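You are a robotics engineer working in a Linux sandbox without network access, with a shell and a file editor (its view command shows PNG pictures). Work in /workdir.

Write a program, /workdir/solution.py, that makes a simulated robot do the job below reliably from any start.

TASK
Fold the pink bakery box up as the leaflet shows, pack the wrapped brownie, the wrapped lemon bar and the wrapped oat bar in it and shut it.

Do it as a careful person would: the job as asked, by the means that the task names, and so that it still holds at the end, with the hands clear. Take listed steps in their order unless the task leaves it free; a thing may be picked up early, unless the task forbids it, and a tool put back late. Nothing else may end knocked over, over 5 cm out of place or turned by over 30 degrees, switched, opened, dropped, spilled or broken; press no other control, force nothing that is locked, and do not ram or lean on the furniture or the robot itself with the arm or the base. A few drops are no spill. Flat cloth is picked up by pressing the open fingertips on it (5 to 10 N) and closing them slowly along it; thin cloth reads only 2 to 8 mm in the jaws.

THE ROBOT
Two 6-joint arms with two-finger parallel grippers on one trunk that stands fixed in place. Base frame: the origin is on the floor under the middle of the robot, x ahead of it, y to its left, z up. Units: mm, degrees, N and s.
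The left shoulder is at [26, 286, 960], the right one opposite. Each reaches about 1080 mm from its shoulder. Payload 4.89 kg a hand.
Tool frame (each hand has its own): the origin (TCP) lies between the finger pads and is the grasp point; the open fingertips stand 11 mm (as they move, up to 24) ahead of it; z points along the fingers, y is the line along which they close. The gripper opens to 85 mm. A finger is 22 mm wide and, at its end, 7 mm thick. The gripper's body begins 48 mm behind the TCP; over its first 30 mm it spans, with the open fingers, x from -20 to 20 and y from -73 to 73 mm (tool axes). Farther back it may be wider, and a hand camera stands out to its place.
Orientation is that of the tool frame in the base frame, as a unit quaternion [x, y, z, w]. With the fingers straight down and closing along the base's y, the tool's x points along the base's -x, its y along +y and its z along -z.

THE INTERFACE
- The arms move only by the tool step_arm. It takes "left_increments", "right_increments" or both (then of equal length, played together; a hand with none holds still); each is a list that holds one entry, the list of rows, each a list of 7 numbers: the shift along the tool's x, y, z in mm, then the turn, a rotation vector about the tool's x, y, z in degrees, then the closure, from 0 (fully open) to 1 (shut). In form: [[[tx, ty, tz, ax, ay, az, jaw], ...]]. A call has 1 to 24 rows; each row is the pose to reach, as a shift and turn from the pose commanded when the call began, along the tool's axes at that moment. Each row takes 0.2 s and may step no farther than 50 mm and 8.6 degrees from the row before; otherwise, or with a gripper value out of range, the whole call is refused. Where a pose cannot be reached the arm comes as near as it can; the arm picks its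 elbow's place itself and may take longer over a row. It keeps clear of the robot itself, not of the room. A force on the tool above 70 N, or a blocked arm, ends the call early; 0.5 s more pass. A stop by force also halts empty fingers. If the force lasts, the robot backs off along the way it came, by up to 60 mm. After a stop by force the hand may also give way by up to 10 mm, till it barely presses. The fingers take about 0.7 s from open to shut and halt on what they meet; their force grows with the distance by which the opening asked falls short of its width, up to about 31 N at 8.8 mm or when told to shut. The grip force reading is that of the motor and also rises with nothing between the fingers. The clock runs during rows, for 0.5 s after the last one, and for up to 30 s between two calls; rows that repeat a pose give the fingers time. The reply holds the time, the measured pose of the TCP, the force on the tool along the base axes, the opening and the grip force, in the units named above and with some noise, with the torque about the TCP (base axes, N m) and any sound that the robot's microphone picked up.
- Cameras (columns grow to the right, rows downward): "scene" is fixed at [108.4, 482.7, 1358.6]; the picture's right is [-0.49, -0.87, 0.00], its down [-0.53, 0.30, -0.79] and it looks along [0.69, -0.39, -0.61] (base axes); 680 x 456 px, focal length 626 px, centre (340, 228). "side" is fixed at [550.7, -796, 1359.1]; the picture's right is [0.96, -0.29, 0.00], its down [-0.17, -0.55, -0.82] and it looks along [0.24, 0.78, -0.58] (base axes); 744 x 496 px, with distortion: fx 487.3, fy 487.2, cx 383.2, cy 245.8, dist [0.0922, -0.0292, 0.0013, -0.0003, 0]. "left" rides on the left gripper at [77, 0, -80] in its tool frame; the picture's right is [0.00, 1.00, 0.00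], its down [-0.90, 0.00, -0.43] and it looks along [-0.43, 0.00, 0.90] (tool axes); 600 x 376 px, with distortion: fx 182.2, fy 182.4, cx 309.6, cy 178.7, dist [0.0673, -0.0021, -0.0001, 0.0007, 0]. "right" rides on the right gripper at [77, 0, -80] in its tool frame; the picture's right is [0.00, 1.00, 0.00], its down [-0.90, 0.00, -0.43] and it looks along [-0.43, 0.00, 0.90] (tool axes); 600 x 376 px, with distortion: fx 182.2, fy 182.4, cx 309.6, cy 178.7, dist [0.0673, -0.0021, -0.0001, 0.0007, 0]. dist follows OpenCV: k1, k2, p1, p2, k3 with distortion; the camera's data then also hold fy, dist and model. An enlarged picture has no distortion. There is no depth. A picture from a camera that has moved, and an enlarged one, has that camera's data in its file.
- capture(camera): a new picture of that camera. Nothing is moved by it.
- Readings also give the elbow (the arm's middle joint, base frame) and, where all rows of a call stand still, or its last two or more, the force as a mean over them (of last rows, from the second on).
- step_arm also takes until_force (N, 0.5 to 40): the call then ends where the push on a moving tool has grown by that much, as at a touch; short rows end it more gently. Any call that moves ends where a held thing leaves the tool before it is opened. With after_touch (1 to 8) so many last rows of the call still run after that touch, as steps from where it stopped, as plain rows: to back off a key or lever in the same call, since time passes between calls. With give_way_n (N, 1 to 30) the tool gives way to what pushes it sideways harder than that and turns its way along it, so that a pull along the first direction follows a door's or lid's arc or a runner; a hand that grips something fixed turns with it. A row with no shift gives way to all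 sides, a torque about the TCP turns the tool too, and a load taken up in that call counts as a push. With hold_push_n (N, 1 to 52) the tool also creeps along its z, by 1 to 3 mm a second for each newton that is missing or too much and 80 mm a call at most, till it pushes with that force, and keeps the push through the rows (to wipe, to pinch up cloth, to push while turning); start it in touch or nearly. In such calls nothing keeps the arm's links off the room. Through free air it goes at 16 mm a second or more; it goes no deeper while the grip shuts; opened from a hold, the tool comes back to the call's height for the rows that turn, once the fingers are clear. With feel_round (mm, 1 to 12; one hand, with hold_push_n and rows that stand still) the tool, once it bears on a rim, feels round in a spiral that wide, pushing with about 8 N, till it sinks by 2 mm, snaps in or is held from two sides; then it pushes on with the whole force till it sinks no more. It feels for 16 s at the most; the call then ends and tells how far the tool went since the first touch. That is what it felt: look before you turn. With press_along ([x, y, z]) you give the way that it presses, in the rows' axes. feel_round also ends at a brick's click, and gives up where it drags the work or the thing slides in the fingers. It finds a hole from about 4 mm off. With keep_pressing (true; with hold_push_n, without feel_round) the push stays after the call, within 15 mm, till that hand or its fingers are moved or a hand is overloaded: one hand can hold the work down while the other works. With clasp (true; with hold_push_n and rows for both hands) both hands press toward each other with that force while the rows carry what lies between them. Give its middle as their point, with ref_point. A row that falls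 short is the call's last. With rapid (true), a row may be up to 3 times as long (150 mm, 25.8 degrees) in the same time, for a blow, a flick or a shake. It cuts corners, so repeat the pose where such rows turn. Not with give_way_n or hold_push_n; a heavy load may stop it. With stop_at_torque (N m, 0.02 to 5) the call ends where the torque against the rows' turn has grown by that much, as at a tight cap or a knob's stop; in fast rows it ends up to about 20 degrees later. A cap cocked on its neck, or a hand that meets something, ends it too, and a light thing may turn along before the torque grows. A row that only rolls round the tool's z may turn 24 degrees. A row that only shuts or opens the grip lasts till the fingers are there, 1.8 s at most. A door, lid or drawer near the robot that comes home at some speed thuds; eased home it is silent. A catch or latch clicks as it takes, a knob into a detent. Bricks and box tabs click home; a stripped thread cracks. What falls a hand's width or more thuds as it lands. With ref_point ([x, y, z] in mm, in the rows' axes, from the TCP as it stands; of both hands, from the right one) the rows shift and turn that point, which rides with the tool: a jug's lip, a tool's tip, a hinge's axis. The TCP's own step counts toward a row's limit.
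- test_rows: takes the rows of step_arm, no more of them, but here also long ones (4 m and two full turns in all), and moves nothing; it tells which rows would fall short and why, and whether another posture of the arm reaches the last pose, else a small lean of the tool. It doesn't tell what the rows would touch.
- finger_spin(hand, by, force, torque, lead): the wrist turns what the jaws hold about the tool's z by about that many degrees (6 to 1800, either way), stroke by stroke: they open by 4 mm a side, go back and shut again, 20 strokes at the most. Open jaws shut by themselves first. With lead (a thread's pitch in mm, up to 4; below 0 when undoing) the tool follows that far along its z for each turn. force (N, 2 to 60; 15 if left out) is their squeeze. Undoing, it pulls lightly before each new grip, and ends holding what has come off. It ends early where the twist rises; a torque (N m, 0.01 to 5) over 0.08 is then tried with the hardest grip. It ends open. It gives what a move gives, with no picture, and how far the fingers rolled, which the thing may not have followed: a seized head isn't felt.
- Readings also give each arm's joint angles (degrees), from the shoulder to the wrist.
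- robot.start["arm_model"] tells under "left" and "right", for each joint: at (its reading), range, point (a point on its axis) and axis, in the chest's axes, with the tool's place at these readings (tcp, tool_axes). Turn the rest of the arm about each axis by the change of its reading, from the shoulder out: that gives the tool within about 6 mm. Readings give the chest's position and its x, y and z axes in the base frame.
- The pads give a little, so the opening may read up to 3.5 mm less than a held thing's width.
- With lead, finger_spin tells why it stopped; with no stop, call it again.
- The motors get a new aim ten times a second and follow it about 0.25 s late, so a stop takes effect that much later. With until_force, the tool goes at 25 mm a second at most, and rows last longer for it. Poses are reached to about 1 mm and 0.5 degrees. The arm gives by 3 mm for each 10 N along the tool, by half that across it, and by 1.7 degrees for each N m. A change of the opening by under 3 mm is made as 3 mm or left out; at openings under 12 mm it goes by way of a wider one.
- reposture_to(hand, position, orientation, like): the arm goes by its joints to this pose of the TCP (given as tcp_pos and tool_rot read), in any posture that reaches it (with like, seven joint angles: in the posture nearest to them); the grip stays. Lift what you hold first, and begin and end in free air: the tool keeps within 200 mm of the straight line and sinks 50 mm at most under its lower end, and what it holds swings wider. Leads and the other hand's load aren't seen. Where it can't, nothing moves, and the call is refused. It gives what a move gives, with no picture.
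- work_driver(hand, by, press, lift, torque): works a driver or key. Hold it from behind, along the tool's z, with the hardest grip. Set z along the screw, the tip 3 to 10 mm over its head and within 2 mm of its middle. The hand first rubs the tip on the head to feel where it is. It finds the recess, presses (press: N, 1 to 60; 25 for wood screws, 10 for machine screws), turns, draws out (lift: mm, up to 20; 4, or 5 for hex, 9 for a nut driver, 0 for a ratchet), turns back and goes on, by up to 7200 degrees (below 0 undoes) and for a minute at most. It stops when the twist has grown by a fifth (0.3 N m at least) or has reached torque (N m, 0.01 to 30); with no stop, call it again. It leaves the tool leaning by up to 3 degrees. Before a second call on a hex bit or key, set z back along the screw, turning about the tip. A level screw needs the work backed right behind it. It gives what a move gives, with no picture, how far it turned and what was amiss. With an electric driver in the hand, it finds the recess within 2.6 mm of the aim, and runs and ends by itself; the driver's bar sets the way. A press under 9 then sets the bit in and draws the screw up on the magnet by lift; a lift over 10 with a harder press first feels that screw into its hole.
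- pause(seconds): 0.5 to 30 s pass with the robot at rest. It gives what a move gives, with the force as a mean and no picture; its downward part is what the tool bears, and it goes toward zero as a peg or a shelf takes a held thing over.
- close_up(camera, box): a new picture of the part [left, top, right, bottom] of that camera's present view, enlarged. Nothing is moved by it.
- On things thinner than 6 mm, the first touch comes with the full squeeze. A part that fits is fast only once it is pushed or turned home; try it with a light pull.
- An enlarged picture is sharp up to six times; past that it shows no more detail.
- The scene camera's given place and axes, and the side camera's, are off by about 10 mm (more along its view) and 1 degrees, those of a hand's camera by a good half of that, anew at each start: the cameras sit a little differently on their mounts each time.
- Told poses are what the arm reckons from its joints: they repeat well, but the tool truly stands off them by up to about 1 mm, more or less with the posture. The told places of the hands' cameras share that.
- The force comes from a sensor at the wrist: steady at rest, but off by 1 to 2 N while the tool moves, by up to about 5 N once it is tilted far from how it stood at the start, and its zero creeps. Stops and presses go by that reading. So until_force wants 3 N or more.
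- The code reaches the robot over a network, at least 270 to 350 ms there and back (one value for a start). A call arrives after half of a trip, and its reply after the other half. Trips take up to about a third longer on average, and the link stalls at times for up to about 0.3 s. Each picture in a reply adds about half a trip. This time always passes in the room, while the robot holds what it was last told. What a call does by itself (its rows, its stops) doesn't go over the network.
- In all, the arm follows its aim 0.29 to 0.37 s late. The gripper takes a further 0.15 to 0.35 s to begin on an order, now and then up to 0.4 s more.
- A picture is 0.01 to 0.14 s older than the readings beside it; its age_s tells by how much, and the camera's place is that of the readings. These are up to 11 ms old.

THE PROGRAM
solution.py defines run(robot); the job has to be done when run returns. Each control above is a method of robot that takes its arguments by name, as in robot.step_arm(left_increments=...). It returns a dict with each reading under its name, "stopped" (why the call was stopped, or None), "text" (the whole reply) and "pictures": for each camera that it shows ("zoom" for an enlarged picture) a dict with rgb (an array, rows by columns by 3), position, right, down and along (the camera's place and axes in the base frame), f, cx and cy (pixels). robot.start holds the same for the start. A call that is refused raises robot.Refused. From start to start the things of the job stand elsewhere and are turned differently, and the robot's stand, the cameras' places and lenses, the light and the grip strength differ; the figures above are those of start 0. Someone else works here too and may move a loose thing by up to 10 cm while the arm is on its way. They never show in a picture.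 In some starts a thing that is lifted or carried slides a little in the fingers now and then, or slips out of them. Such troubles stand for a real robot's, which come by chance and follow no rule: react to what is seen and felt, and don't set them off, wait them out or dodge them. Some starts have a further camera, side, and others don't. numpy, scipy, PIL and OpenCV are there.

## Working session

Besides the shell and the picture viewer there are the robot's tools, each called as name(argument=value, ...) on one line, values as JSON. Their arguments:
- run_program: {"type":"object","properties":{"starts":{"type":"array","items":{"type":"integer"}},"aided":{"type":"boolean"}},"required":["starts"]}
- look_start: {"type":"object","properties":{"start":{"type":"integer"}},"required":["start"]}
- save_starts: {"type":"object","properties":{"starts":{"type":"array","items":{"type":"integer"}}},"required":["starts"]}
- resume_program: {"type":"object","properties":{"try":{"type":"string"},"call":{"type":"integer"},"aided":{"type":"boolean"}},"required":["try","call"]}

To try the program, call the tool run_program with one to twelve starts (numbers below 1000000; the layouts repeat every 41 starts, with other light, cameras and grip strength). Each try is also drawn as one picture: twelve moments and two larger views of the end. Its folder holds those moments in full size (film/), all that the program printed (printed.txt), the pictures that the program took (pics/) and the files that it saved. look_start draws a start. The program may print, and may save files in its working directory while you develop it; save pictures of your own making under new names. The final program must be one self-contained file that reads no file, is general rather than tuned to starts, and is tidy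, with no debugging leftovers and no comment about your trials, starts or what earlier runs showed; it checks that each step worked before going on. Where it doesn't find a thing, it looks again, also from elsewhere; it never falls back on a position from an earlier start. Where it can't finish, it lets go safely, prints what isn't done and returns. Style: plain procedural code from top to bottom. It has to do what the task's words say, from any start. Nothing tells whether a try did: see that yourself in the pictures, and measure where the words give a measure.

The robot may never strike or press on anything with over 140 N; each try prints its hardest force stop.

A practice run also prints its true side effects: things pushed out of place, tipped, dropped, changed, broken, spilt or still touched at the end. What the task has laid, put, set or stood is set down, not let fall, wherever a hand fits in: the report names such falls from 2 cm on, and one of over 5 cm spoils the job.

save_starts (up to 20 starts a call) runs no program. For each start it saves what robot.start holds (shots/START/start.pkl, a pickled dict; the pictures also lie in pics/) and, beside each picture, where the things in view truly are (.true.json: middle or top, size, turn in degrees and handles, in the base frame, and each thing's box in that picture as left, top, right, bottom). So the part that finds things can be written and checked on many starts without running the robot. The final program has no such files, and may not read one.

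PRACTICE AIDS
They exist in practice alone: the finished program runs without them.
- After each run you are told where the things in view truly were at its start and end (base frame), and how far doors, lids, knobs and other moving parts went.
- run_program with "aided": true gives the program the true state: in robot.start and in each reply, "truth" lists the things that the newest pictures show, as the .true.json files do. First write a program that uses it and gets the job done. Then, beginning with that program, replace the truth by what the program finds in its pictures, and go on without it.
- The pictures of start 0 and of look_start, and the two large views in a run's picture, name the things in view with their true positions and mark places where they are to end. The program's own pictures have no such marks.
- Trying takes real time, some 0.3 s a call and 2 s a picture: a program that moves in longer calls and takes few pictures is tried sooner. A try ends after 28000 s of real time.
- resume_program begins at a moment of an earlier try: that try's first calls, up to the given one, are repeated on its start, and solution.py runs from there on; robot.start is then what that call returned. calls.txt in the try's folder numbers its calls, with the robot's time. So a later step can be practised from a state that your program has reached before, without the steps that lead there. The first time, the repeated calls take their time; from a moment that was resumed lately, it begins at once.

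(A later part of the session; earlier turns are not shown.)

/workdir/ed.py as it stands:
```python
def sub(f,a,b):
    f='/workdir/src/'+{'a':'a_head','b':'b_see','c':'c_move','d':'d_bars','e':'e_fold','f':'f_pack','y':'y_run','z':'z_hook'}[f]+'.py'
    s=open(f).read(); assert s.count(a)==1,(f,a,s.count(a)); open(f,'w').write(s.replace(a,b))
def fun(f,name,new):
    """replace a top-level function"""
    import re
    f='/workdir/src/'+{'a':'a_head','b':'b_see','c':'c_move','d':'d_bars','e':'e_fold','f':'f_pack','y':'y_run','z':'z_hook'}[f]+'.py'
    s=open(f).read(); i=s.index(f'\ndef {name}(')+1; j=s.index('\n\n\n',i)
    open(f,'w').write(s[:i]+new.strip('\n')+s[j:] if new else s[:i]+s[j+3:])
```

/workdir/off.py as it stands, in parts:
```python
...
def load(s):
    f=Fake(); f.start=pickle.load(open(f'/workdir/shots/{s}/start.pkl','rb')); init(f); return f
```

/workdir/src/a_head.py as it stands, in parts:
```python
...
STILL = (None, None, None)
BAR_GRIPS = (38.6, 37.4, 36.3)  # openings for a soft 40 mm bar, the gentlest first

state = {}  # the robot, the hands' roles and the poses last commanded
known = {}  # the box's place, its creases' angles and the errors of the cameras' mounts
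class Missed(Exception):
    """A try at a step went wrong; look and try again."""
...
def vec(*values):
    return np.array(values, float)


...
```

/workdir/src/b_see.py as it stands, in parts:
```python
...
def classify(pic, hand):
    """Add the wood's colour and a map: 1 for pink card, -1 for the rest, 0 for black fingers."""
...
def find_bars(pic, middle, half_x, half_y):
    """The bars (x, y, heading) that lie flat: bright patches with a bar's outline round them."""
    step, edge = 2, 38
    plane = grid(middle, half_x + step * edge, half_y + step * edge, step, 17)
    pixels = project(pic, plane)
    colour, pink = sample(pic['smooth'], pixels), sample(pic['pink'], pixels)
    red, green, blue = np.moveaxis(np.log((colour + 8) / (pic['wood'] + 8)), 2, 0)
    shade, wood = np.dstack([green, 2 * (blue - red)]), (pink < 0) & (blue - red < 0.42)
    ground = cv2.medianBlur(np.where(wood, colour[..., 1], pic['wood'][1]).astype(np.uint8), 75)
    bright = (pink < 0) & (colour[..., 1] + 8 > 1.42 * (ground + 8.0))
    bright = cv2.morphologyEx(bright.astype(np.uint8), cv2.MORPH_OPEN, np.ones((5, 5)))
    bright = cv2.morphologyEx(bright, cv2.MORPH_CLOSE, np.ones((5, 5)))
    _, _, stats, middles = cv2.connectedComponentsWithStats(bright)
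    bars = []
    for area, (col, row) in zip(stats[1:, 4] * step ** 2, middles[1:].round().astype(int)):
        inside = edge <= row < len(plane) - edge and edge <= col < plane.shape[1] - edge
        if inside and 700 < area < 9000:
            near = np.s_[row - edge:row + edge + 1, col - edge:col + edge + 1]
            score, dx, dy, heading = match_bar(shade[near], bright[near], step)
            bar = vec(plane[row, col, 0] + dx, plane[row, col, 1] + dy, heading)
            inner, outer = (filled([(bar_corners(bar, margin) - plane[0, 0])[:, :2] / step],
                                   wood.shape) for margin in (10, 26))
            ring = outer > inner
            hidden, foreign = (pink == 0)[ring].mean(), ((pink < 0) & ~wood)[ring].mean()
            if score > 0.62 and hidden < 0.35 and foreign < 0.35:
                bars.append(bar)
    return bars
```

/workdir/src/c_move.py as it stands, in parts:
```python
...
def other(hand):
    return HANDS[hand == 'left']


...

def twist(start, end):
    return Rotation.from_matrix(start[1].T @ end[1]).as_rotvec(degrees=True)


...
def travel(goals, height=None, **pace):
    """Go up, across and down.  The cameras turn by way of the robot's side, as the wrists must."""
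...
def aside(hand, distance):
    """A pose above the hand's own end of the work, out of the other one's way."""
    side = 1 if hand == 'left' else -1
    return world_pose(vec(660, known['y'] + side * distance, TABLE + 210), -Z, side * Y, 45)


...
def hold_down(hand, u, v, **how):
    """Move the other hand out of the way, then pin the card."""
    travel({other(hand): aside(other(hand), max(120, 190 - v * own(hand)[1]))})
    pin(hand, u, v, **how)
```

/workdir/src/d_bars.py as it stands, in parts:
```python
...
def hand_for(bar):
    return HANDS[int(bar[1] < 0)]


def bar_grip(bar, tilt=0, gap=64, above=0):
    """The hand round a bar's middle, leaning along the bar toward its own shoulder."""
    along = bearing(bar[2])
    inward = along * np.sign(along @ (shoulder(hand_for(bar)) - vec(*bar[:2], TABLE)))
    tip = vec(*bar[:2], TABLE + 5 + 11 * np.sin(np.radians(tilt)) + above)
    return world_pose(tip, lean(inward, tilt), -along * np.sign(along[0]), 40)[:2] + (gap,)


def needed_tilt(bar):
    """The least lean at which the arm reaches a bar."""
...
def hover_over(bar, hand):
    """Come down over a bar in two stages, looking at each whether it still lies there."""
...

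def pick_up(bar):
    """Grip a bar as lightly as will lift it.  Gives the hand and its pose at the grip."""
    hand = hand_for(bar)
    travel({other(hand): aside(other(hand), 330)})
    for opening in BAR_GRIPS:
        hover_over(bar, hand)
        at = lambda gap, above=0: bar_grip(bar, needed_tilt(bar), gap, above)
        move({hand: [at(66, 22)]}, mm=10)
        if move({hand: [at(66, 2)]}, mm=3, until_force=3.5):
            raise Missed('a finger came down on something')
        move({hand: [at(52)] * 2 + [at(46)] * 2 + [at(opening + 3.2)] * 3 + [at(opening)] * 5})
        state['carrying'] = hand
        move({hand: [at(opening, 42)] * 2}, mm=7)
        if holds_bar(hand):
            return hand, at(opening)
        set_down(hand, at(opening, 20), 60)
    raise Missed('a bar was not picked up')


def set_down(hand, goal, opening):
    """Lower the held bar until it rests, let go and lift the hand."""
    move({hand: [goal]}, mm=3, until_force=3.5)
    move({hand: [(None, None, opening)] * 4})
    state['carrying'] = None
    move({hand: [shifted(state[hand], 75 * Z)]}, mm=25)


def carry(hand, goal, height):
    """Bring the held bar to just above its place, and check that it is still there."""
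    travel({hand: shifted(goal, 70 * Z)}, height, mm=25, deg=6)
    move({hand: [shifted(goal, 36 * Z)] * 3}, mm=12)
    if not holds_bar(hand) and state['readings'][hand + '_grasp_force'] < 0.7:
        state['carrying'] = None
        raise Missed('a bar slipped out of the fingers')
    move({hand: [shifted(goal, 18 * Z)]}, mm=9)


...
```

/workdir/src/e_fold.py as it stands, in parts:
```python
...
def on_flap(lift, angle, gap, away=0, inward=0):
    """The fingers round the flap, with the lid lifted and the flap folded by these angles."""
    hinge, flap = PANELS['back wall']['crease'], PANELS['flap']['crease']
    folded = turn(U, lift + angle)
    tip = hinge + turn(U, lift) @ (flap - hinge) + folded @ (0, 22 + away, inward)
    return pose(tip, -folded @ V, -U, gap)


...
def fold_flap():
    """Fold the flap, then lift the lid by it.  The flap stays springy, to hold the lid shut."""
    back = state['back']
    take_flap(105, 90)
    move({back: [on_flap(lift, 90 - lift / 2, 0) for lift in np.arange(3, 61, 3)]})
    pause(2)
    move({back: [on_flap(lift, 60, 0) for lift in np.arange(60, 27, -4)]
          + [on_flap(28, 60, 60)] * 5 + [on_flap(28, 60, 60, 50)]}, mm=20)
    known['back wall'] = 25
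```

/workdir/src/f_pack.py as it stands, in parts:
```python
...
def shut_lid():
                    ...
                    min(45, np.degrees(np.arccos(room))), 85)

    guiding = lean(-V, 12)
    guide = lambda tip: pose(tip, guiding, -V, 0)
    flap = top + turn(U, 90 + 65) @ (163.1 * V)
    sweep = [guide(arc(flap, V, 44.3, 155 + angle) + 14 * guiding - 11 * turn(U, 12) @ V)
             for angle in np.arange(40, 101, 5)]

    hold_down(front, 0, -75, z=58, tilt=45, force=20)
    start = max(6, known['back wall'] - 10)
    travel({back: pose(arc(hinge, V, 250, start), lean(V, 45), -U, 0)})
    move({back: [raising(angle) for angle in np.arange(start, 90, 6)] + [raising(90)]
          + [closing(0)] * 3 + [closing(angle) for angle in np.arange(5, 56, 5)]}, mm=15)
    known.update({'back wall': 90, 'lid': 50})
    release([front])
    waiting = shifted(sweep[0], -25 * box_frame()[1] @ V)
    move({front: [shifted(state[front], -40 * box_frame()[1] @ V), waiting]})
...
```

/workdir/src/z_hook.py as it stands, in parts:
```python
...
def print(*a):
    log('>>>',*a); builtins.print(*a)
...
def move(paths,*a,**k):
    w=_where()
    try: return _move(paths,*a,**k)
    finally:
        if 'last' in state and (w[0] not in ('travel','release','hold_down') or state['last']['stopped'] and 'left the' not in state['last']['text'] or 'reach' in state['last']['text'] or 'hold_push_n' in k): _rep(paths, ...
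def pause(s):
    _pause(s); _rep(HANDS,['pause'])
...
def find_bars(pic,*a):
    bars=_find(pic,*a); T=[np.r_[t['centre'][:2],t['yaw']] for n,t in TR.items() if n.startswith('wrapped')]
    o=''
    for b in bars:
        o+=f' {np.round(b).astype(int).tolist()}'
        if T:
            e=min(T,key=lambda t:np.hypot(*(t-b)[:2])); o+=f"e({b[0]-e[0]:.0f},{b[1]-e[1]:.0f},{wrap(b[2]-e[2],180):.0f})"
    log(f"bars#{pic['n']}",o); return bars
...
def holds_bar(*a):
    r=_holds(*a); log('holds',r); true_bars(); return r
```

resume_program(try="031_start24", call=177, aided=true)

```text
start 24: the program crashed; ended at 981 s after 181 calls; force stops 0; side effects: bar brownie was dropped, not set down; wrapped brownie was let fall 6 cm into its place; picture: runs/032_start24/film.png
truly, at the start (base frame, mm): pink bakery box middle [774.0, -93.0, 741.0], turned 10.0 degrees; wrapped brownie middle [736.0, -413.0, 749.0], turned 174.0 degrees; pink bakery box inside top [774.0, -91.0, 743.0], turned 10.0 degrees; wrapped lemon bar middle [913.0, -370.0, 749.0], turned -176.0 degrees; wrapped oat bar middle [994.0, 361.0, 749.0], turned 56.0 degrees; pink bakery box left lid wing middle [631.0, 111.0, 741.0], turned to 0.0 degrees (shut 90.0, open 0.0); pink bakery box left back ear middle [639.0, -1.0, 741.0], turned to 0.0 degrees (shut 90.0, open 0.0); pink bakery box lid middle [737.0, 126.0, 741.0], turned to 0.0 degrees (shut 90.0, open 0.0); pink bakery box left front ear middle [677.0, -223.0, 741.0], turned to -0.0 degrees (shut 90.0, open 0.0); pink bakery box lid flap middle [720.0, 228.0, 741.0], turned to 0.0 degrees (shut 90.0, open 0.0); pink bakery box back wall middle [755.0, 19.0, 741.0], turned to -0.0 degrees (shut 90.0, open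 0.0); pink bakery box left side middle [658.0, -112.0, 741.0], turned to 0.0 degrees (shut 90.0, open 0.0); pink bakery box right lid wing middle [843.0, 147.0, 741.0], turned to 0.0 degrees (shut 90.0, open 0.0); pink bakery box inner wall middle [803.0, -263.0, 741.0], turned to -0.0 degrees (shut 90.0, open 0.0); pink bakery box wall top middle [798.0, -234.0, 741.0], turned to -0.0 degrees (shut 90.0, open 0.0); pink bakery box front wall middle [793.0, -204.0, 741.0], turned to -0.0 degrees (shut 90.0, open 0.0)
truly, at the end (base frame, mm): pink bakery box middle [715.0, -240.0, 741.0], turned 1.0 degrees; wrapped brownie middle [773.0, -236.0, 752.0], turned -91.0 degrees; pink bakery box inside top [714.0, -239.0, 743.0], turned 1.0 degrees; wrapped lemon bar middle [657.0, -237.0, 752.0], turned -90.0 degrees; wrapped oat bar middle [714.0, -239.0, 752.0], turned -89.0 degrees; pink bakery box lid flap middle [712.0, 36.0, 868.0], turned to 40.8 degrees (shut 90.0, open 0.0); pink bakery box right lid wing middle [797.0, -44.0, 818.0], turned to 96.0 degrees (shut 90.0, open 0.0); pink bakery box lid middle [712.0, -35.0, 799.0], turned to 25.6 degrees (shut 90.0, open 0.0); pink bakery box left lid wing middle [627.0, -46.0, 818.0], turned to 94.4 degrees (shut 90.0, open 0.0); pink bakery box right back ear middle [776.0, -153.0, 768.0], turned to 83.2 degrees (shut 90.0, open 0.0); pink bakery box back wall middle [713.0, -127.0, 746.0], turned to 10.3 degrees (shut 90.0, open 0.0); pink bakery box left back ear middle [651.0, -155.0, 768.0], turned to 83.9 degrees (shut 90.0, open 0.0); pink bakery box right side middle [806.0, -239.0, 768.0], turned to 89.3 degrees (shut 90.0, open 0.0); pink bakery box left side middle [623.0, -241.0, 768.0], turned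 to 89.4 degrees (shut 90.0, open 0.0); pink bakery box wall top middle [715.0, -324.0, 794.0], turned to 91.8 degrees (shut 90.0, open 0.0); pink bakery box inner wall middle [715.0, -320.0, 768.0], turned to 87.4 degrees (shut 90.0, open 0.0)
truly, parts that move: pink bakery box left lid wing turns from 90 (shut) to 0 (open) degrees: 0 at the start, 0 to 158.5 on the way, 94.4 at the end; pink bakery box left back ear turns from 90 (shut) to 0 (open) degrees: 0 at the start, 0 to 89.2 on the way, 83.9 at the end; pink bakery box lid turns from 90 (shut) to 0 (open) degrees: 0 at the start, -1 to 51.5 on the way, 25.6 at the end; pink bakery box left front ear turns from 90 (shut) to 0 (open) degrees: -0 at the start, -0 to 98.4 on the way, 89.6 at the end; pink bakery box lid flap turns from 90 (shut) to 0 (open) degrees: 0 at the start, 0 to 98.3 on the way, 40.8 at the end; pink bakery box back wall turns from 90 (shut) to 0 (open) degrees: -0 at the start, -1.8 to 83.3 on the way, 10.3 at the end; pink bakery box left side turns from 90 (shut) to 0 (open) degrees: 0 at the start, 0 to 89.7 on the way, 89.4 at the end; pink bakery box right lid wing turns from 90 (shut) to 0 (open) degrees: 0 at the start, 0 to 161 on the way, 96 at the end
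Traceback (most recent call last):
  File "solution.py", line 1325, in run
    shut_lid(); look(['lid'])
                ~~~~^^^^^^^^^
  File "solution.py", line 599, in look
    raise Stuck('the box was not recognised')
<run_path>.Stuck: the box was not recognised
```

```bash
cd /workdir; cat runs/032_start24/log.txt | cut -c1-210; cat tb.py; cat /tmp/v1.py
```

```text
=== stand_back_wall at call 1 t=492
[4 501s pin] R[0.6,185.0,8.4] F=[2.0,-0.3,-0.4] g=45.2/0.2  RBE=83 LBE=84 WT=93 RS=90 LS=90 IW=86 FW=90 RFE=90 LFE=90
[5 504s pin] R[1.5,185.3,7.1] F=[-2.4,-1.7,36.1] g=48.3/8.9  
[7 512s pry] L[0.8,332.3,2.6] e=[1,0,5] F=[0.6,-0.7,1.4] g=45.2/0.5 stopped in row 9 (left hand): touch; the commanded pose now  
[8 513s pry] L[0.2,333.6,2.5] F=[0.1,-1.2,1.3] g=44.8/0.0  
[9 516s pry] L[0.2,323.6,2.2] e=[0,6,0] F=[-0.7,2.4,1.4] g=45.6/1.4 stopped in row 11 (left hand): touch; the commanded pose now 
[10 518s pry] L[0.3,322.2,1.9] e=[0,4,-1] F=[-0.8,12.7,0.7] g=47.5/7.2  
[12 526s pry] L[0.2,315.4,44.4] F=[-0.2,-0.5,-0.1] g=44.8/0.1  LF=18
[13 527s get_behind] L[-0.7,337.5,51.4] F=[0.5,-0.5,-0.7] g=44.8/0.0  
[14 530s get_behind] L[-0.1,332.2,5.7] F=[0.4,-0.0,0.3] g=44.8/0.0  
[15 532s take_flap] L[-0.4,307.4,29.1] F=[-1.5,4.0,-1.2] g=45.6/2.1  LF=51
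[16 537s take_flap] L[-0.1,314.8,19.2] F=[0.6,-1.2,0.5] g=3.0/20.2  LF=54
[20 544s pin] R[0.8,-0.1,8.4] F=[1.4,-0.2,0.2] g=44.5/0.1  
[21 546s pin] R[2.0,0.3,7.3] F=[-2.6,1.0,34.3] g=47.5/7.2  
[23 554s stand_back_wall] L[-1.2,92.7,239.1] e=[-1,2,0] F=[-0.5,0.0,-9.5] g=3.0/19.4  RBE=89 LBE=89 BW=83 LF=10
[25 562s stand_back_wall] L[-0.2,316.3,26.9] e=[-1,1,3] F=[-0.8,-1.7,0.8] g=2.7/20.2  RBE=83 LBE=84 LF=52
[26 569s pause] L[-0.3,316.3,26.4] F=[0.9,-1.3,0.9] g=2.7/20.1 R[2.2,0.5,7.2] F=[-2.8,1.5,34.3] g=47.9/7.1  
[27 573s stand_back_wall] L[-0.5,351.6,83.3] F=[-0.8,-0.7,-1.4] g=30.0/0.0  BW=9 LF=27
snap stand_back_wall 
fit#[2] q=0.71 [712.6, -107.6, 90.9] err=[1.6, 0.4, -0.1]   
fit#[2] q=0.93 [712.5, -107.4, 91.0] err=[1.5, 0.6, -0.0] {'back wall': 8, 'flap': 33}  
=== fold_wings at call 33 t=582
[36 591s pin] R[-0.5,184.8,8.4] F=[1.8,-0.0,0.6] g=44.8/0.1  
[37 594s pin] R[0.4,185.1,6.9] F=[-2.3,-1.3,34.5] g=48.3/8.7  
[39 600s pry] L[-117.5,244.6,-0.1] e=[0,0,2] F=[0.3,-0.7,-0.1] g=44.8/0.0 stopped in row 9 (left hand): touch; the commanded pose now  
[40 601s pry] L[-116.6,244.8,-0.1] F=[0.3,-0.8,0.8] g=45.2/0.2  
[41 604s pry] L[-109.8,245.2,-0.6] e=[-8,0,0] F=[-2.0,0.6,1.0] g=45.6/0.6 stopped in row 10 (left hand): touch; the commanded pose now 
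[42 607s pry] L[-108.2,245.1,-0.7] e=[-4,0,-1] F=[-13.2,1.0,1.8] g=46.7/6.2  
[45 617s pry] L[-100.4,244.5,43.1] F=[0.2,-0.7,-0.3] g=44.1/0.0  LLW=20
[46 618s get_behind] L[-121.0,245.1,53.0] F=[-0.0,-0.3,-0.9] g=44.1/0.1  
[47 620s get_behind] L[-115.0,244.9,7.6] F=[-0.9,-0.2,-0.4] g=44.1/0.2  
[49 629s overfold] L[-40.2,244.5,16.8] e=[2,0,3] F=[0.5,-2.2,3.9] g=25.1/0.0  LLW=158
[50 638s pause] L[-40.2,244.6,16.5] F=[0.8,-1.9,3.2] g=25.1/0.0 R[1.2,185.1,6.9] F=[-1.3,-0.6,34.5] g=48.3/8.8  
[51 641s overfold] L[-86.0,245.0,94.1] F=[0.1,-0.0,-0.5] g=50.9/0.1  LLW=94
[53 647s pry] L[118.2,244.8,2.3] e=[1,0,4] F=[1.2,-0.8,1.1] g=44.8/0.4 stopped in row 9 (left hand): touch; the commanded pose now  
[54 648s pry] L[117.5,245.5,2.5] F=[1.1,-1.3,1.4] g=44.8/0.5  
[55 651s pry] L[110.0,245.2,2.6] e=[8,0,1] F=[2.3,0.6,0.7] g=44.8/0.4 stopped in row 10 (left hand): touch; the commanded pose now 
[56 653s pry] L[108.5,245.7,2.6] e=[4,1,0] F=[13.5,-0.2,-0.7] g=47.1/6.2  
[58 661s pry] L[101.4,245.3,43.3] F=[0.1,-0.5,-0.4] g=44.8/0.0  RLW=18
[59 662s get_behind] L[121.7,245.1,51.2] F=[-0.1,-0.8,0.0] g=44.8/0.0  
[60 665s get_behind] L[116.5,245.0,5.4] F=[0.7,-0.7,-0.4] g=44.8/0.0  
[62 674s overfold] L[41.8,245.5,15.1] F=[0.2,1.1,4.7] g=25.5/0.1  RLW=160
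[63 682s pause] L[41.7,245.5,14.6] F=[-0.3,1.1,3.9] g=25.5/0.0 R[1.1,184.9,7.0] F=[-1.1,-1.0,34.2] g=48.3/8.5  
[64 686s overfold] L[85.7,245.1,92.4] F=[-0.2,-0.5,-0.8] g=49.8/0.0  RLW=96
snap fold_wings 
fit#[4] q=0.70 [712.9, -106.8, 90.9] err=[1.9, 1.2, -0.1]   
fit#[4] q=0.91 [713.0, -107.1, 90.6] err=[2.0, 0.9, -0.4] {'back wall': 8, 'near wing': 94, 'far wing': 100}  
=== fold_flap at call 69 t=694
[72 703s pin] R[0.6,185.1,8.6] F=[2.1,-0.1,0.5] g=44.8/0.0  
[73 706s pin] R[1.1,185.4,6.8] F=[-2.0,-0.5,34.9] g=48.3/8.5  
[75 712s get_behind] L[-0.8,328.6,14.2] F=[0.2,0.1,-0.5] g=44.8/0.1  
[76 716s take_flap] L[-0.1,283.1,37.2] F=[0.2,2.1,2.3] g=28.5/2.0  LF=98
[77 720s take_flap] L[-0.8,301.6,22.6] F=[-0.1,-3.5,1.2] g=2.7/20.3  LF=89
[81 728s pin] R[0.4,-0.0,8.6] F=[1.9,-0.0,0.6] g=44.5/0.0  
[82 730s pin] R[1.7,0.3,7.0] F=[-2.3,1.2,34.2] g=47.5/7.2  
[83 735s fold_flap] L[-1.3,185.5,206.5] F=[3.9,-0.5,-1.7] g=3.0/20.0  RBE=87 BW=55 LF=58 L=6
[84 738s pause] L[-1.3,185.4,206.6] F=[3.4,-0.3,-1.6] g=3.0/20.4 R[1.5,0.5,7.0] F=[-2.4,1.3,34.9] g=47.5/6.6  
[85 742s fold_flap] L[-0.8,280.6,175.1] F=[0.2,-0.8,-0.7] g=60.0/0.1  RBE=83 BW=8 LF=51
snap fold_flap 
fit#[6] q=0.43 [714.1, -105.9, 91.1] err=[2.1, 1.1, 0.1]   
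fit#[6] q=0.91 [714.0, -105.7, 90.8] err=[2.0, 1.3, -0.2] {'back wall': 7, 'flap': 50}  
=== pack at call 90 t=752
bars#7  [736, -412, 174]e(0,1,0)
bars#8  [736, -412, 174]e(0,1,0)
[96 764s pick_up] R[18.7,-306.4,32.6] F=[0.4,-0.1,0.5] g=66.1/0.0  L=-1
[97 766s pick_up] R[18.9,-306.5,12.6] F=[0.6,-0.3,0.0] g=66.1/0.1  
[98 770s pick_up] R[18.8,-306.4,5.7] F=[0.5,-0.3,0.4] g=39.1/1.0  
[99 772s pick_up] R[18.9,-306.2,47.0] F=[0.2,0.1,-0.7] g=39.1/0.7  
holds True
true bars {'brownie': ([18.0, -307.0, 48.0], 83, 0), 'lemon': ([195.0, -267.0, 9.0], -87, 0), 'oat': ([224.0, 464.0, 9.0], -35, 0)}
[103 783s carry] R[32.7,1.0,44.6] F=[0.5,-0.2,0.2] g=38.8/0.0  
holds True
true bars {'brownie': ([32.0, 1.0, 12.0], 1, 0), 'lemon': ([195.0, -267.0, 9.0], -87, 0), 'oat': ([224.0, 464.0, 9.0], -35, 0)}
[105 785s carry] R[32.7,1.0,26.6] F=[0.1,0.1,-0.1] g=38.8/0.2  
[106 787s set_down] R[33.0,0.8,19.8] e=[0,1,12] F=[0.4,-0.2,0.7] g=38.8/0.4 stopped in row 4 (right hand): touch; the commanded pose now 
[107 789s set_down] R[33.1,0.9,21.0] F=[0.5,0.2,0.3] g=44.8/0.1  
[108 791s set_down] R[33.0,0.9,95.7] F=[-0.3,0.1,-0.2] g=44.8/0.0  
fit#[11] q=0.91 [714.0, -105.4, 90.8] err=[2.0, 1.6, -0.2]   
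fit#[11] q=0.92 [714.0, -105.6, 90.8] err=[2.0, 1.4, -0.2] {'back wall': 7}  
bars#12  [912, -368, 4]e(-1,2,0)
bars#13  [912, -368, 2]e(-1,2,-2)
[116 807s pick_up] R[193.3,-265.8,32.6] F=[0.1,-0.2,-0.2] g=66.9/0.1  
[117 810s pick_up] R[193.8,-265.9,12.6] F=[0.0,0.1,0.2] g=66.9/0.0  
[118 813s pick_up] R[193.6,-265.8,5.4] F=[0.5,-0.4,0.4] g=39.9/3.4  
[119 816s pick_up] R[193.4,-265.8,47.1] F=[0.4,0.2,-0.7] g=39.9/2.2  
holds True
true bars {'brownie': ([32.0, 1.0, 12.0], 1, 0), 'lemon': ([194.0, -266.0, 51.0], -87, 0), 'oat': ([225.0, 464.0, 9.0], -35, 0)}
[123 827s carry] R[-33.2,-0.3,43.9] F=[0.3,-0.4,-0.4] g=39.9/2.1  
holds True
true bars {'brownie': ([32.0, 1.0, 12.0], 1, 0), 'lemon': ([-33.0, 1.0, 48.0], 1, 0), 'oat': ([225.0, 464.0, 9.0], -35, 0)}
[125 829s carry] R[-32.7,-0.3,25.8] F=[0.5,-0.0,-0.5] g=39.9/2.9  
[126 831s set_down] R[-33.3,0.3,8.2] F=[-0.1,0.2,-0.5] g=39.5/2.5  
[127 833s set_down] R[-33.1,0.2,9.1] F=[0.3,-0.1,-0.1] g=45.6/0.0  
[128 835s set_down] R[-33.2,-0.2,84.0] F=[0.3,-0.2,-0.2] g=45.6/0.1  
fit#[16] q=0.95 [713.9, -105.7, 90.8] err=[1.9, 1.3, -0.2]   
fit#[16] q=0.94 [713.8, -105.6, 90.8] err=[1.8, 1.4, -0.2] {'back wall': 7}  
[132 846s spread_bars] R[-0.3,-0.1,8.9] F=[0.8,0.1,-0.2] g=0.0/19.9  
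[133 852s spread_bars] R[0.3,-0.2,80.6] F=[0.4,-0.0,-0.8] g=36.9/0.0  
bars#17  [933, 361, 56]e(1,0,0)
bars#18  [933, 361, 56]e(1,0,0)
[139 866s pick_up] L[224.3,462.9,31.8] F=[0.4,-0.9,0.0] g=66.1/0.1  
[140 869s pick_up] L[224.6,462.3,11.6] F=[0.5,-0.9,-0.7] g=66.1/0.0  
[141 872s pick_up] L[224.6,462.4,4.6] F=[0.4,-0.8,0.4] g=39.5/1.3  
[142 875s pick_up] L[224.5,462.3,46.2] F=[0.7,-1.2,-1.2] g=39.5/1.5  
holds True
true bars {'brownie': ([55.0, 1.0, 12.0], -2, 0), 'lemon': ([-56.0, 1.0, 12.0], 0, 0), 'oat': ([225.0, 463.0, 50.0], -35, 0)}
[147 888s carry] L[-1.9,-0.7,43.5] F=[-0.0,-0.2,0.1] g=39.5/1.5  
holds True
true bars {'brownie': ([55.0, 1.0, 12.0], -2, 0), 'lemon': ([-56.0, 1.0, 12.0], 0, 0), 'oat': ([-2.0, -1.0, 48.0], 0, 0)}
[149 890s carry] L[-2.0,-0.7,25.7] F=[-0.0,-0.8,-0.9] g=39.5/1.3  
[150 892s set_down] L[-2.0,-0.7,7.9] F=[0.8,-0.3,-0.3] g=39.5/0.9  
[151 894s set_down] L[-2.1,-0.7,8.8] F=[1.0,-0.4,0.2] g=45.2/0.0  
[152 896s set_down] L[-2.3,-0.6,83.5] e=[-2,-1,0] F=[-0.3,-0.6,-0.4] g=45.2/0.1  
fit#[21] q=0.88 [714.2, -105.9, 90.8] err=[2.2, 1.1, -0.2]   
fit#[21] q=0.87 [714.2, -105.9, 90.8] err=[2.2, 1.1, -0.2] {'back wall': 7}  
snap pack 
=== shut_lid at call 155 t=900
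[158 912s pin] R[0.0,-74.5,63.6] F=[2.4,-0.4,-0.7] g=45.2/0.1  
[159 914s pin] R[0.5,-74.8,62.9] F=[1.6,1.8,20.1] g=46.4/2.9  
[163 932s shut_lid] L[-1.8,56.5,76.8] F=[0.1,0.1,-0.5] g=85.1/0.1  RBE=85 LBE=85 WT=92 BW=37 IW=87 L=48
[165 935s shut_lid] R[0.2,-137.0,98.2] F=[0.4,-0.2,-1.0] g=0.0/20.7  BW=38 L=46
[166 938s shut_lid] L[-1.6,49.6,63.9] F=[0.0,0.5,0.5] g=85.1/0.2  BW=43 L=49
[167 943s shut_lid] R[-0.1,-84.3,55.8] F=[0.4,-0.0,0.0] g=0.0/20.2  
[168 945s shut_lid] L[-2.3,47.2,52.5] e=[-2,-1,0] F=[0.5,0.4,0.9] g=85.1/0.0  RBE=86 BW=46 L=51
[169 948s shut_lid] R[-0.3,-110.0,90.2] F=[0.0,0.1,-0.5] g=0.0/20.8  
[170 950s shut_lid] L[-2.0,47.6,39.5] F=[-0.4,-0.1,0.4] g=85.1/0.0  
[171 952s shut_lid] R[0.1,-51.6,72.4] F=[0.8,0.1,-0.5] g=0.0/20.2  LF=48 L=46
[172 955s shut_lid] R[-0.1,-51.4,55.7] F=[1.2,-0.2,-0.4] g=0.0/20.1  
[173 966s pause] L[-1.9,47.6,39.5] F=[-0.1,-0.2,0.2] g=85.1/0.0 R[-0.2,-51.5,55.6] F=[0.7,-0.9,0.1] g=0.0/19.6  
[174 968s shut_lid] L[-2.0,47.2,45.3] F=[-0.2,0.5,-1.0] g=85.1/0.1 R[-0.4,-51.5,61.4] F=[0.7,-0.5,-0.8] g=0.0/19.5  
[175 970s shut_lid] L[-2.1,46.7,115.2] e=[-2,-1,0] F=[0.1,-0.9,-1.2] g=85.1/0.2 R[-0.5,-51.6,131.4] F=[0.8,-0.4,-0.7] g=0.0/19.9  LBE=86 LF=40 L=44
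snap shut_lid 
fit#[24] q=0.28 [717.8, -0.4, 90.4] err=[2.8, 239.6, -0.6]   RBE=83 LBE=84 BW=10 L=26
fit#[24] q=0.29 [718.5, -1.2, 90.3] err=[3.5, 238.8, -0.7] {'lid': 64}  
fit#[25] q=0.23 [721.7, 5.8, 91.0] err=[6.7, 245.8, 0.0]   
fit#[25] q=0.23 [719.3, 7.6, 90.4] err=[4.3, 247.6, -0.6] {'lid': 121}  
fit#[26] q=0.41 [715.4, -31.7, 91.5] err=[0.4, 208.3, 0.5]   
fit#[26] q=0.38 [716.1, -33.7, 93.4] err=[1.1, 206.3, 2.4] {'lid': 65}  
import pickle,glob,numpy as np,time,sys
from multiprocessing import Pool
exec(''.join(open(f).read() for f in sorted(glob.glob('src/[a-y]_*.py'))))
if len(sys.argv)>2: exec(open(sys.argv[2]).read())
def one(f):
    p,hand,kn,mir,truth,w=pickle.load(open(f,'rb')); known.update(kn); state['mirror']=mir
    if not truth or 'holds_bar' in w or 'look' in w or 'calibrate' in w or 'crease_back_wall' in w: return
    T=[vec(*t['centre'][:2],t['yaw']) for t in truth if t['name'].startswith('wrapped') and t['centre'][2]<750.5]
    if not T: return
    pic=classify(p,hand)
    if p['position'][2]>1150:
        side=1 if hand=='left' else -1; s=find_bars(pic,(820, side * 340), 300, 350); want=[t for t in T if t[1]*side>0]; kind='survey'
    elif 'pick_up' in w or 'hover_over' in w or 'run' in w and p['position'][2]>870:
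        b=min(T,key=lambda t:np.linalg.norm(t[:2]-p['position'][:2])); s=find_bars(pic,b,130,130); want=[b]; kind='high' if p['position'][2]>930 else 'low'
    else: return
    miss=[t for t in want if not any(np.linalg.norm((x-t)[:2])<20 for x in s)]
    false=[x for x in s if not any(np.linalg.norm((x-t)[:2])<20 for t in T)]
    errs=[(np.linalg.norm((x-t)[:2]),abs(wrap(x[2]-t[2],180))) for t in want for x in s if np.linalg.norm((x-t)[:2])<20]
    return f[5:-4],kind,miss,false,errs
if __name__=='__main__':
    R=[r for r in Pool(8).map(one,sorted(glob.glob(sys.argv[1]+'/c*.pkl'))) if r]
    for kind in ('survey','high','low'):
        rr=[r for r in R if r[1]==kind]; E=np.array([e for r in rr for e in r[4]])
        if not len(E): continue
        print(kind,len(rr),'pos 50/95/max',np.percentile(E[:,0],[50,95,100]).round(1),'ang',np.percentile(E[:,1],[50,95,100]).round(1))
        print('  miss',[r[0] for r in rr if r[2]][:14],sum(len(r[2]) for r in rr)); print('  false',[(r[0],np.round(r[3][0]).tolist()) for r in rr if r[3]][:8],sum(len(r[3]) for r in rr))
        print('  bad',[(r[0],np.round(e,1).tolist()) for r in rr for e in r[4] if e[0]>(10 if kind=='survey' else 4) or e[1]>(8 if kind=='survey' else 4)][:8])
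def match_bar(shade, white, step):
    """The best place of a bar in a square of the top view: score, shift in x and y, heading."""
    half, best = 56 // step, (-np.inf,)
    size = (2 * half + 1, 2 * half + 1)
    slopes = np.stack(np.gradient(shade, step, axis=(1, 0)), -1)
    for heading in range(0, 180, 2):
        corners = bar_corners((0, 0, heading))[:, :2] / step + half
        scores = []
        for k, (a, b) in enumerate(zip(corners, np.roll(corners, -1, 0))):
            line = cv2.line(np.zeros(size, np.float32), *np.round([a * 8, b * 8]).astype(int), 1, shift=3)
            edge = np.minimum(1, np.linalg.norm(slopes @ bearing(heading + 90 * (k % 2))[:2], axis=2) / CLIP)
            scores.append(cv2.matchTemplate(edge.astype(np.float32), line / line.sum(), cv2.TM_CCORR))
        scores = (scores[0] + scores[2]) / 6 + (scores[1] + scores[3]) / 3
        _, score, _, spot = cv2.minMaxLoc(scores)
        best = max(best, (score, *((np.array(spot) - len(scores) // 2) * step), heading))
    return best
CLIP=0.12; LIM=0.6
def find_bars(pic, middle, half_x, half_y):
    step, edge = 2, 38
    plane = grid(middle, half_x + step * edge, half_y + step * edge, step, 17)
    pixels = project(pic, plane)
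    colour, pink = sample(pic['smooth'], pixels), sample(pic['pink'], pixels)
    shade = np.log((colour + 8) / (pic['wood'] + 8))
    wood = (pink < 0) & (shade[..., 2] - shade[..., 0] < 0.42)
    ground = np.where(wood[..., None], colour, pic['wood']).astype(np.uint8)
    lift = np.log((colour + 8) / (cv2.medianBlur(ground, 75) + 8.0))
    bright = ((pink < 0) & (lift[..., 1] > 0.35)).astype(np.uint8)
    bright = cv2.morphologyEx(bright, cv2.MORPH_OPEN, np.ones((5, 5)))
    _, _, stats, middles = cv2.connectedComponentsWithStats(bright)
    bars = []
    for area, (col, row) in zip(stats[1:, 4] * step ** 2, middles[1:].round().astype(int)):
        inside = edge <= row < len(plane) - edge and edge <= col < plane.shape[1] - edge
        if inside and 600 < area < 9000:
            near = np.s_[row - edge:row + edge + 1, col - edge:col + edge + 1]
            s=shade[near]; s=np.dstack([s[...,1],2*(s[...,2]-s[...,0])])
            score, dx, dy, heading = match_bar(s, None, step)
            bar = vec(plane[row, col, 0] + dx, plane[row, col, 1] + dy, heading)
            inner, outer = (filled([(bar_corners(bar, margin) - plane[0, 0])[:, :2] / step],
                                   wood.shape) for margin in (10, 26))
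            ring = outer > inner
            hidden, foreign = (pink == 0)[ring].mean(), ((pink < 0) & ~wood)[ring].mean()
            if DBG: print(np.round(bar),round(score,2),round(hidden,2),round(foreign,2),area)
            if score > LIM and hidden < 0.35 and foreign < 0.45:
                bars.append(bar)
    return bars
DBG=False
```

View /workdir/runs/032_start24/film.png

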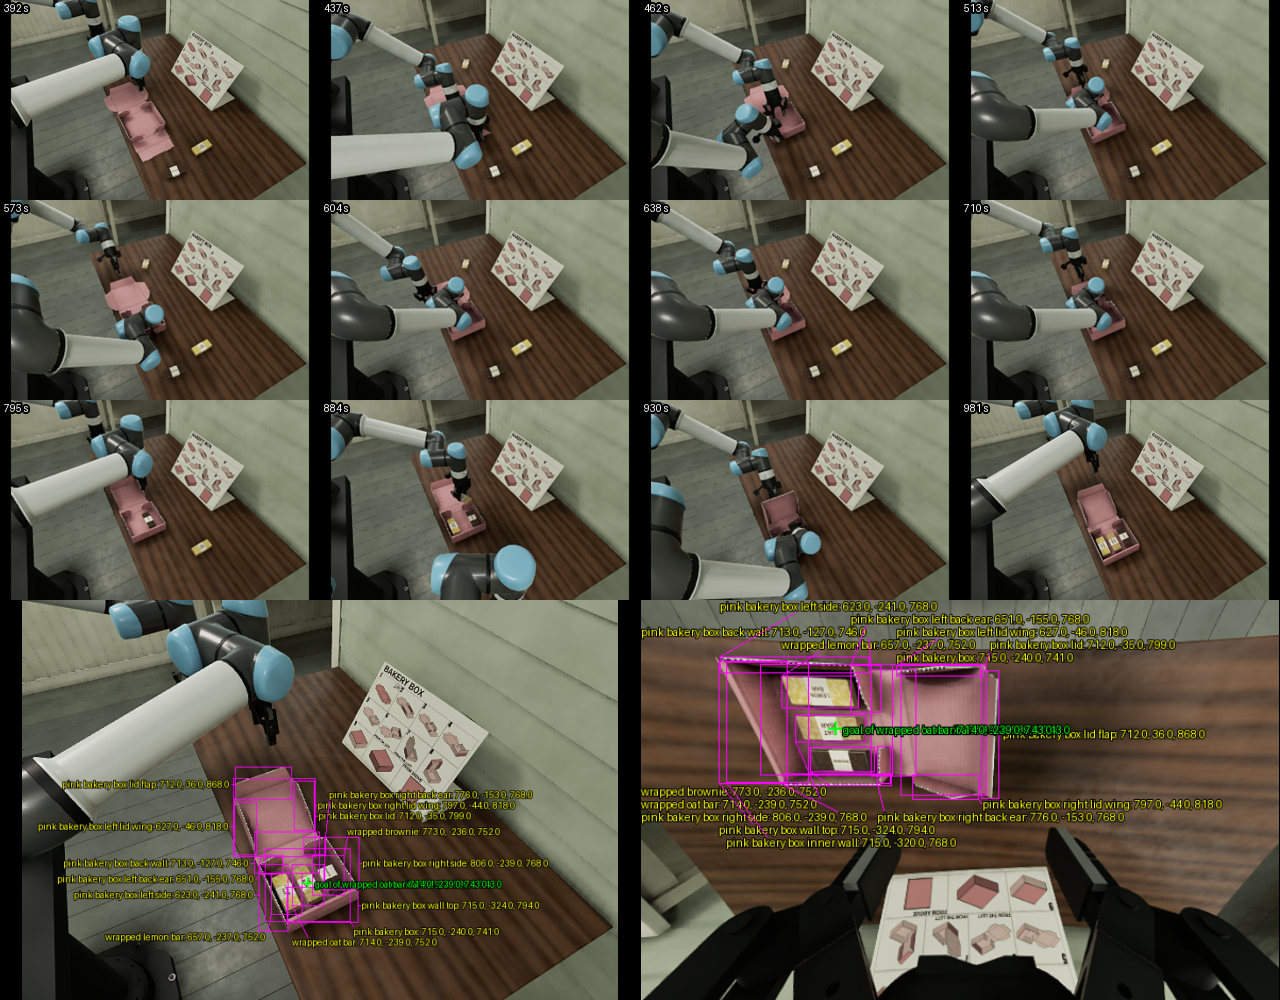

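```bash
cd /workdir; ls runs/032_start24 runs/032_start24/film; sed -n '330,345p' runs/032_start24/calls.txt; grep -h "pick_up\]\|carry\]" runs/0{25,26,27,28,29,32}_*/log.txt | grep -v "g=6[0-9]" | sed 's/.*\] \([LR]\)\[[^]]*,\([0-9.-]*\)\].* g=\([0-9./]*\).*/\1 z=\2 \3/' | paste -sd' ' | fold -w 200
```

```text
runs/032_start24:
c02.pkl
c04.pkl
c06.pkl
c07.pkl
c08.pkl
c09.pkl
c10.pkl
c11.pkl
c12.pkl
c13.pkl
c14.pkl
c15.pkl
c16.pkl
c17.pkl
c18.pkl
c19.pkl
c20.pkl
c21.pkl
c24.pkl
c25.pkl
c26.pkl
calls.txt
f02.jpg
f04.jpg
f06.jpg
f11.jpg
f16.jpg
f21.jpg
f24.jpg
f25.jpg
f26.jpg
film
film.png
log.txt
pics
printed.txt
s01_stand_back_wall.png
s03_fold_wings.png
s05_fold_flap.png
s22_pack.png
s23_shut_lid.png
solution.py
st1.pkl
st155.pkl
st33.pkl
st69.pkl
st90.pkl

runs/032_start24/film:
00_392s.png
01_437s.png
02_462s.png
03_513s.png
04_573s.png
05_604s.png
06_638s.png
07_710s.png
08_795s.png
09_884s.png
10_930s.png
11_981s.png
330 900.9 s capture
331 901.7 s close_up
332 905.6 s step_arm
333 909.9 s step_arm
334 911.5 s step_arm
335 913.8 s step_arm
336 918.5 s step_arm
337 924.3 s step_arm
338 930.2 s step_arm
339 931.5 s step_arm
340 933.0 s step_arm
341 935.4 s step_arm
342 937.5 s step_arm
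343 942.6 s step_arm
344 945.4 s step_arm
345 947.6 s step_arm
R z=5.7 37.1/1.3 R z=47.8 37.1/1.2 R z=30.2 37.1/1.2 R z=5.5 39.2/3.3 R z=47.0 39.2/2.9 R z=29.9 39.2/3.3 L z=4.6 39.2/1.8 L z=46.2 39.2/2.2 L z=32.5 39.2/2.5 R z=5.1 39.1/0.4 R z=47.0 39.1/0.3 R z=40
.6 39.1/0.6 R z=23.2 38.8/0.1 R z=6.6 40.0/3.5 R z=48.9 40.0/3.4 R z=42.5 40.0/3.3 R z=24.6 40.0/2.7 L z=4.9 39.6/2.0 L z=47.0 39.6/2.2 L z=40.6 39.6/2.0 L z=22.6 39.6/1.8 L z=4.6 38.4/5.4 L z=47.0 38
.4/5.3 L z=40.5 38.4/5.7 L z=22.8 38.4/5.1 L z=9.2 39.1/1.7 L z=51.0 39.1/1.9 L z=44.7 39.1/1.9 L z=27.1 39.1/1.6 R z=5.1 39.1/3.0 R z=46.7 39.1/3.1 R z=40.5 39.1/3.1 R z=22.1 39.1/2.6 R z=4.8 38.8/0.
5 R z=46.4 38.8/1.2 R z=40.6 38.8/1.4 R z=22.8 38.8/1.1 R z=4.5 39.3/0.3 R z=47.0 39.3/0.8 R z=40.8 39.3/0.5 R z=22.9 39.3/0.6 L z=4.6 38.5/6.2 L z=46.6 38.5/5.8 L z=40.0 38.5/6.1 L z=22.5 38.5/6.0 R 
z=8.2 39.6/1.5 R z=50.4 39.6/1.9 R z=44.9 39.6/1.7 R z=26.8 39.6/1.3 L z=3.9 39.2/1.9 L z=46.1 38.3/0.0 L z=4.0 39.2/3.3 L z=45.9 39.2/3.0 L z=39.0 39.2/2.7 L z=21.8 39.2/2.9 R z=5.0 38.8/0.8 R z=46.9
 38.8/0.6 R z=40.6 38.8/1.0 R z=22.6 38.8/0.3 L z=5.0 39.5/2.0 L z=46.4 39.2/2.1 L z=40.2 39.2/1.9 L z=22.7 39.2/2.0 R z=5.7 39.1/1.0 R z=47.0 39.1/0.7 R z=44.6 38.8/0.0 R z=26.6 38.8/0.2 R z=5.4 39.9
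/3.4 R z=47.1 39.9/2.2 R z=43.9 39.9/2.1 R z=25.8 39.9/2.9 L z=4.6 39.5/1.3 L z=46.2 39.5/1.5 L z=43.5 39.5/1.5 L z=25.7 39.5/1.3grep: runs/025_*/log.txt: No such file or directory
```

```bash
cd /workdir; grep -n "===\|BW=\|back wall" runs/028_start3/log.txt | cut -c1-200 | tail -42
```

```text
22:=== fold_sides at call 41 t=84
48:=== fold_ears at call 79 t=203
72:=== fold_front at call 119 t=347
87:[145 430s lock_front_wall] R[-34.0,-83.9,18.3] F=[1.1,-1.0,-1.0] g=28.4/0.1 heard: click, click IW=98 WT=81 BW=-2
88:[147 434s lock_front_wall] R[-63.7,-83.9,81.3] F=[0.7,-0.8,-1.6] g=28.4/0.1  BW=-0
92:=== crease_back_wall at call 150 t=439
112:fit#[19] q=0.87 [716.8, -104.2, 92.4] err=[0.8, 0.8, 0.4] {'back wall': 0, 'flap': 0}  
113:=== fold_wings at call 181 t=528
136:fit#[21] q=0.81 [718.0, -104.5, 91.6] err=[1.0, 0.5, -0.4] {'back wall': 0, 'near wing': 93, 'far wing': 101}  
137:=== fold_flap at call 214 t=634
150:[234 691s fold_flap] L[1.2,183.5,207.7] F=[-1.2,-1.2,-3.9] g=3.2/39.0  LF=57 L=9 BW=53
152:[236 698s fold_flap] L[1.6,279.9,176.0] F=[0.3,-0.7,-0.2] g=60.5/0.1  LF=55 BW=20
155:fit#[23] q=0.78 [719.6, -105.0, 91.4] err=[0.6, -0.0, -0.6] {'back wall': 20, 'flap': 56}  
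156:=== pack at call 241 t=706
171:fit#[27] q=0.76 [719.2, -105.4, 91.4] err=[0.2, -0.4, -0.6] {'back wall': 20}  
185:fit#[31] q=0.75 [719.1, -105.5, 91.4] err=[0.1, -0.5, -0.6] {'back wall': 20}  
201:fit#[35] q=0.70 [719.2, -105.3, 91.4] err=[0.2, -0.3, -0.6] {'back wall': 20}  
203:=== shut_lid at call 301 t=850
206:[308 882s shut_lid] L[1.3,56.0,79.7] e=[1,0,3] F=[1.0,0.9,2.7] g=85.3/0.3  L=53 BW=90 LBE=90 RBE=90
209:[313 894s shut_lid] R[-0.0,-84.8,55.8] F=[0.3,-1.4,1.4] g=0.0/34.1  LF=101 L=76 BW=88
212:[316 901s shut_lid] L[2.3,45.7,49.7] e=[2,-2,10] F=[0.7,-0.2,14.8] g=85.7/0.7  L=84 BW=90 RS=89
216:[320 919s shut_lid] L[1.6,46.8,48.2] e=[2,-1,3] F=[0.6,0.7,0.9] g=85.3/0.0 R[0.1,-51.7,62.8] F=[-1.1,0.7,5.0] g=0.0/34.3  BW=89
217:[321 920s shut_lid] L[1.9,47.4,117.8] e=[2,0,2] F=[0.3,0.1,1.0] g=85.3/0.0 R[-0.1,-52.3,130.5] F=[0.7,0.6,-0.5] g=0.0/31.0  BW=87
```

```bash
cd /workdir; cat > /tmp/e2.py <<'EOF'
from ed import *
sub('e','''    move({back: [on_flap(lift, 90 - lift / 2, 0) for lift in np.arange(3, 61, 3)]})
    pause(2)
    move({back: [on_flap(lift, 60, 0) for lift in np.arange(60, 27, -4)]
          + [on_flap(28, 60, 60)] * 5 + [on_flap(28, 60, 60, 50)]}, mm=20)
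''','''    move({back: [on_flap(lift, 90 - 0.55 * lift, 0) for lift in np.arange(3, 79, 3)]})
    pause(2)
    move({back: [on_flap(lift, 50, 0) for lift in np.arange(78, 29, -4)]
          + [on_flap(30, 50, 60)] * 5 + [on_flap(30, 50, 60, 50)]}, mm=20)
''')
sub('f',"hold_down(front, 0, -75, z=58, tilt=45, force=20)","hold_down(front, 0, -88, z=54, tilt=40, force=25)")
sub('a',"BAR_GRIPS = (38.6, 37.4, 36.3)  # openings for a soft 40 mm bar, the gentlest first\n","BAR_GRIPS = (38.4, 37.7, 37.0, 36.3)  # openings for a soft 40 mm bar, the gentlest first\n")
fun('d','pick_up','''
def pick_up(bar):
    """Grip a bar no harder than it needs.  Gives the hand and its pose at the grip."""
    hand = hand_for(bar)
    travel({other(hand): aside(other(hand), 330)})
    for force in (2.2, 2.6, 3.5):
        hover_over(bar, hand)
        at = lambda gap, above=0: bar_grip(bar, needed_tilt(bar), gap, above)
        move({hand: [at(66, 22)]}, mm=10)
        if move({hand: [at(66, 2)]}, mm=3, until_force=3.5):
            raise Missed('a finger came down on something')
        move({hand: [at(52)] * 2 + [at(46)] * 2})
        for opening in BAR_GRIPS:
            move({hand: [at(opening + 4)] * 4 + [at(opening)] * 6})
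            if squeeze_of(hand) >= force:
                break
        state['carrying'] = hand
        move({hand: [at(opening, 42)] * 2}, mm=7)
        if holds_bar(hand):
            return hand, at(opening)
        set_down(hand, at(opening, 20), 60)
    raise Missed('a bar was not picked up')
''')
sub('d',"state['readings'][hand + '_grasp_force'] < 0.7","squeeze_of(hand) < 0.9")
sub('c','''def twist(start, end):''','''def squeeze_of(hand):
    return state['readings'][hand + '_grasp_force']


def twist(start, end):''')
EOF
PYTHONPATH=/workdir python3 /tmp/e2.py
cat > /tmp/dbg.py <<'EOF'
import pickle,glob,numpy as np,sys
src=''.join(open(f).read() for f in sorted(glob.glob('src/[a-y]_*.py')))
src=src.replace("            if score > 0.62 and","            print('   cand',np.round(bar),'area',area,'score %.2f hid %.2f for %.2f'%(score,hidden,foreign))\n            if score > 0.62 and").replace("    bars = []\n    for area","    bars = []; global DB; DB=(colour,bright,pink); print('  areas',stats[1:,4]*4)\n    for area")
exec(src)
from PIL import Image
ims=[]
for f in sys.argv[1:]:
    p,hand,kn,mir,truth,w=pickle.load(open(f'runs/{f}.pkl','rb')); known.update(kn); state['mirror']=mir
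    T=[vec(*t['centre'][:2],t['yaw']) for t in truth if t['name'].startswith('wrapped') and t['centre'][2]<750.5]
    b=min(T,key=lambda t:np.linalg.norm(t[:2]-p['position'][:2])); print(f,np.round(b),w)
    find_bars(classify(p,hand),b,130,130)
    c,br,pk=DB; m=np.dstack([br*255,(pk>0)*160,(pk==0)*200]).astype(np.uint8)
    ims.append(np.vstack([np.clip(c,0,255).astype(np.uint8),m]))
Image.fromarray(np.hstack(ims)).save('/tmp/o.png')
EOF
python3 tb.py 'runs/0[23][25689]_*'
```

```text
survey 66 pos 50/95/max [ 5.8 14.  15. ] ang [1. 2. 2.]
  miss [] 0
  false [] 0
  bad [('025_start31/c02', [15.0, 1.0]), ('025_start31/c02', [14.4, 1.0]), ('025_start35/c02', [12.8, 1.0]), ('025_start35/c02', [12.8, 0.0]), ('025_start7/c01', [12.2, 0.0]), ('026_start35/c02', [12.8, 1.0]), ('026_start35/c02', [12.8, 0.0]), ('028_start14/c02', [14.0, 1.0])]
high 54 pos 50/95/max [2.  8.2 8.9] ang [1. 2. 2.]
  miss [] 0
  false [] 0
  bad [('025_start12/c04', [4.5, 1.0]), ('025_start31/c04', [6.3, 1.0]), ('025_start31/c05', [8.2, 1.0]), ('025_start35/c04', [6.3, 0.0]), ('025_start35/c05', [5.7, 1.0]), ('025_start35/c06', [5.7, 1.0]), ('025_start35/c09', [8.2, 0.0]), ('025_start35/c12', [6.3, 1.0])]
low 38 pos 50/95/max [0.  2.8 6.3] ang [0. 1. 2.]
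  miss ['029_start24/c11', '029_start24/c17', '029_start9/c10', '029_start9/c12', '029_start9/c14', '029_start9/c18', '029_start9/c20', '029_start9/c22', '029_start9/c26', '029_start9/c28', '029_start9/c30', '029_start9/c34', '029_start9/c36', '029_start9/c38'] 16
  false [('029_start0/c10', [805.0, -407.0, 32.0]), ('029_start24/c17', [976.0, 337.0, 56.0])] 2
  bad [('025_start7/c05', [6.3, 0.0])]
```

```bash
cd /workdir; python3 /tmp/dbg.py 029_start24/c11 029_start24/c17 029_start9/c10 029_start9/c20 029_start0/c10 032_start24/c08
```

```text
029_start24/c11 [994. 361.  56.] ['hover_over', 'pick_up']
  areas [19604   100  2168   360   144   940]
029_start24/c17 [994. 361.  56.] ['hover_over', 'pick_up']
  areas [6152]
   cand [976. 337.  56.] area 6152 score 0.75 hid 0.29 for 0.01
029_start9/c10 [ 641. -441.   75.] ['hover_over', 'pick_up']
  areas [28852   780  2048]
029_start9/c20 [ 641. -441.   75.] ['hover_over', 'pick_up']
  areas [27992   752   100  1992]
029_start0/c10 [ 887. -337.  168.] ['hover_over', 'pick_up']
  areas [4140 1440   72]
   cand [ 805. -407.   32.] area 4140 score 0.72 hid 0.21 for 0.02
   cand [ 887. -337.  168.] area 1440 score 0.98 hid 0.00 for 0.00
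032_start24/c08 [ 736. -413.  174.] ['hover_over', 'pick_up']
  areas [3320 1472 3896 2328]
   cand [ 638. -467.   88.] area 3320 score 0.49 hid 0.41 for 0.00
   cand [ 736. -413.  174.] area 1472 score 0.96 hid 0.00 for 0.00
   cand [ 652. -335.   80.] area 2328 score 0.41 hid 0.42 for 0.00
```

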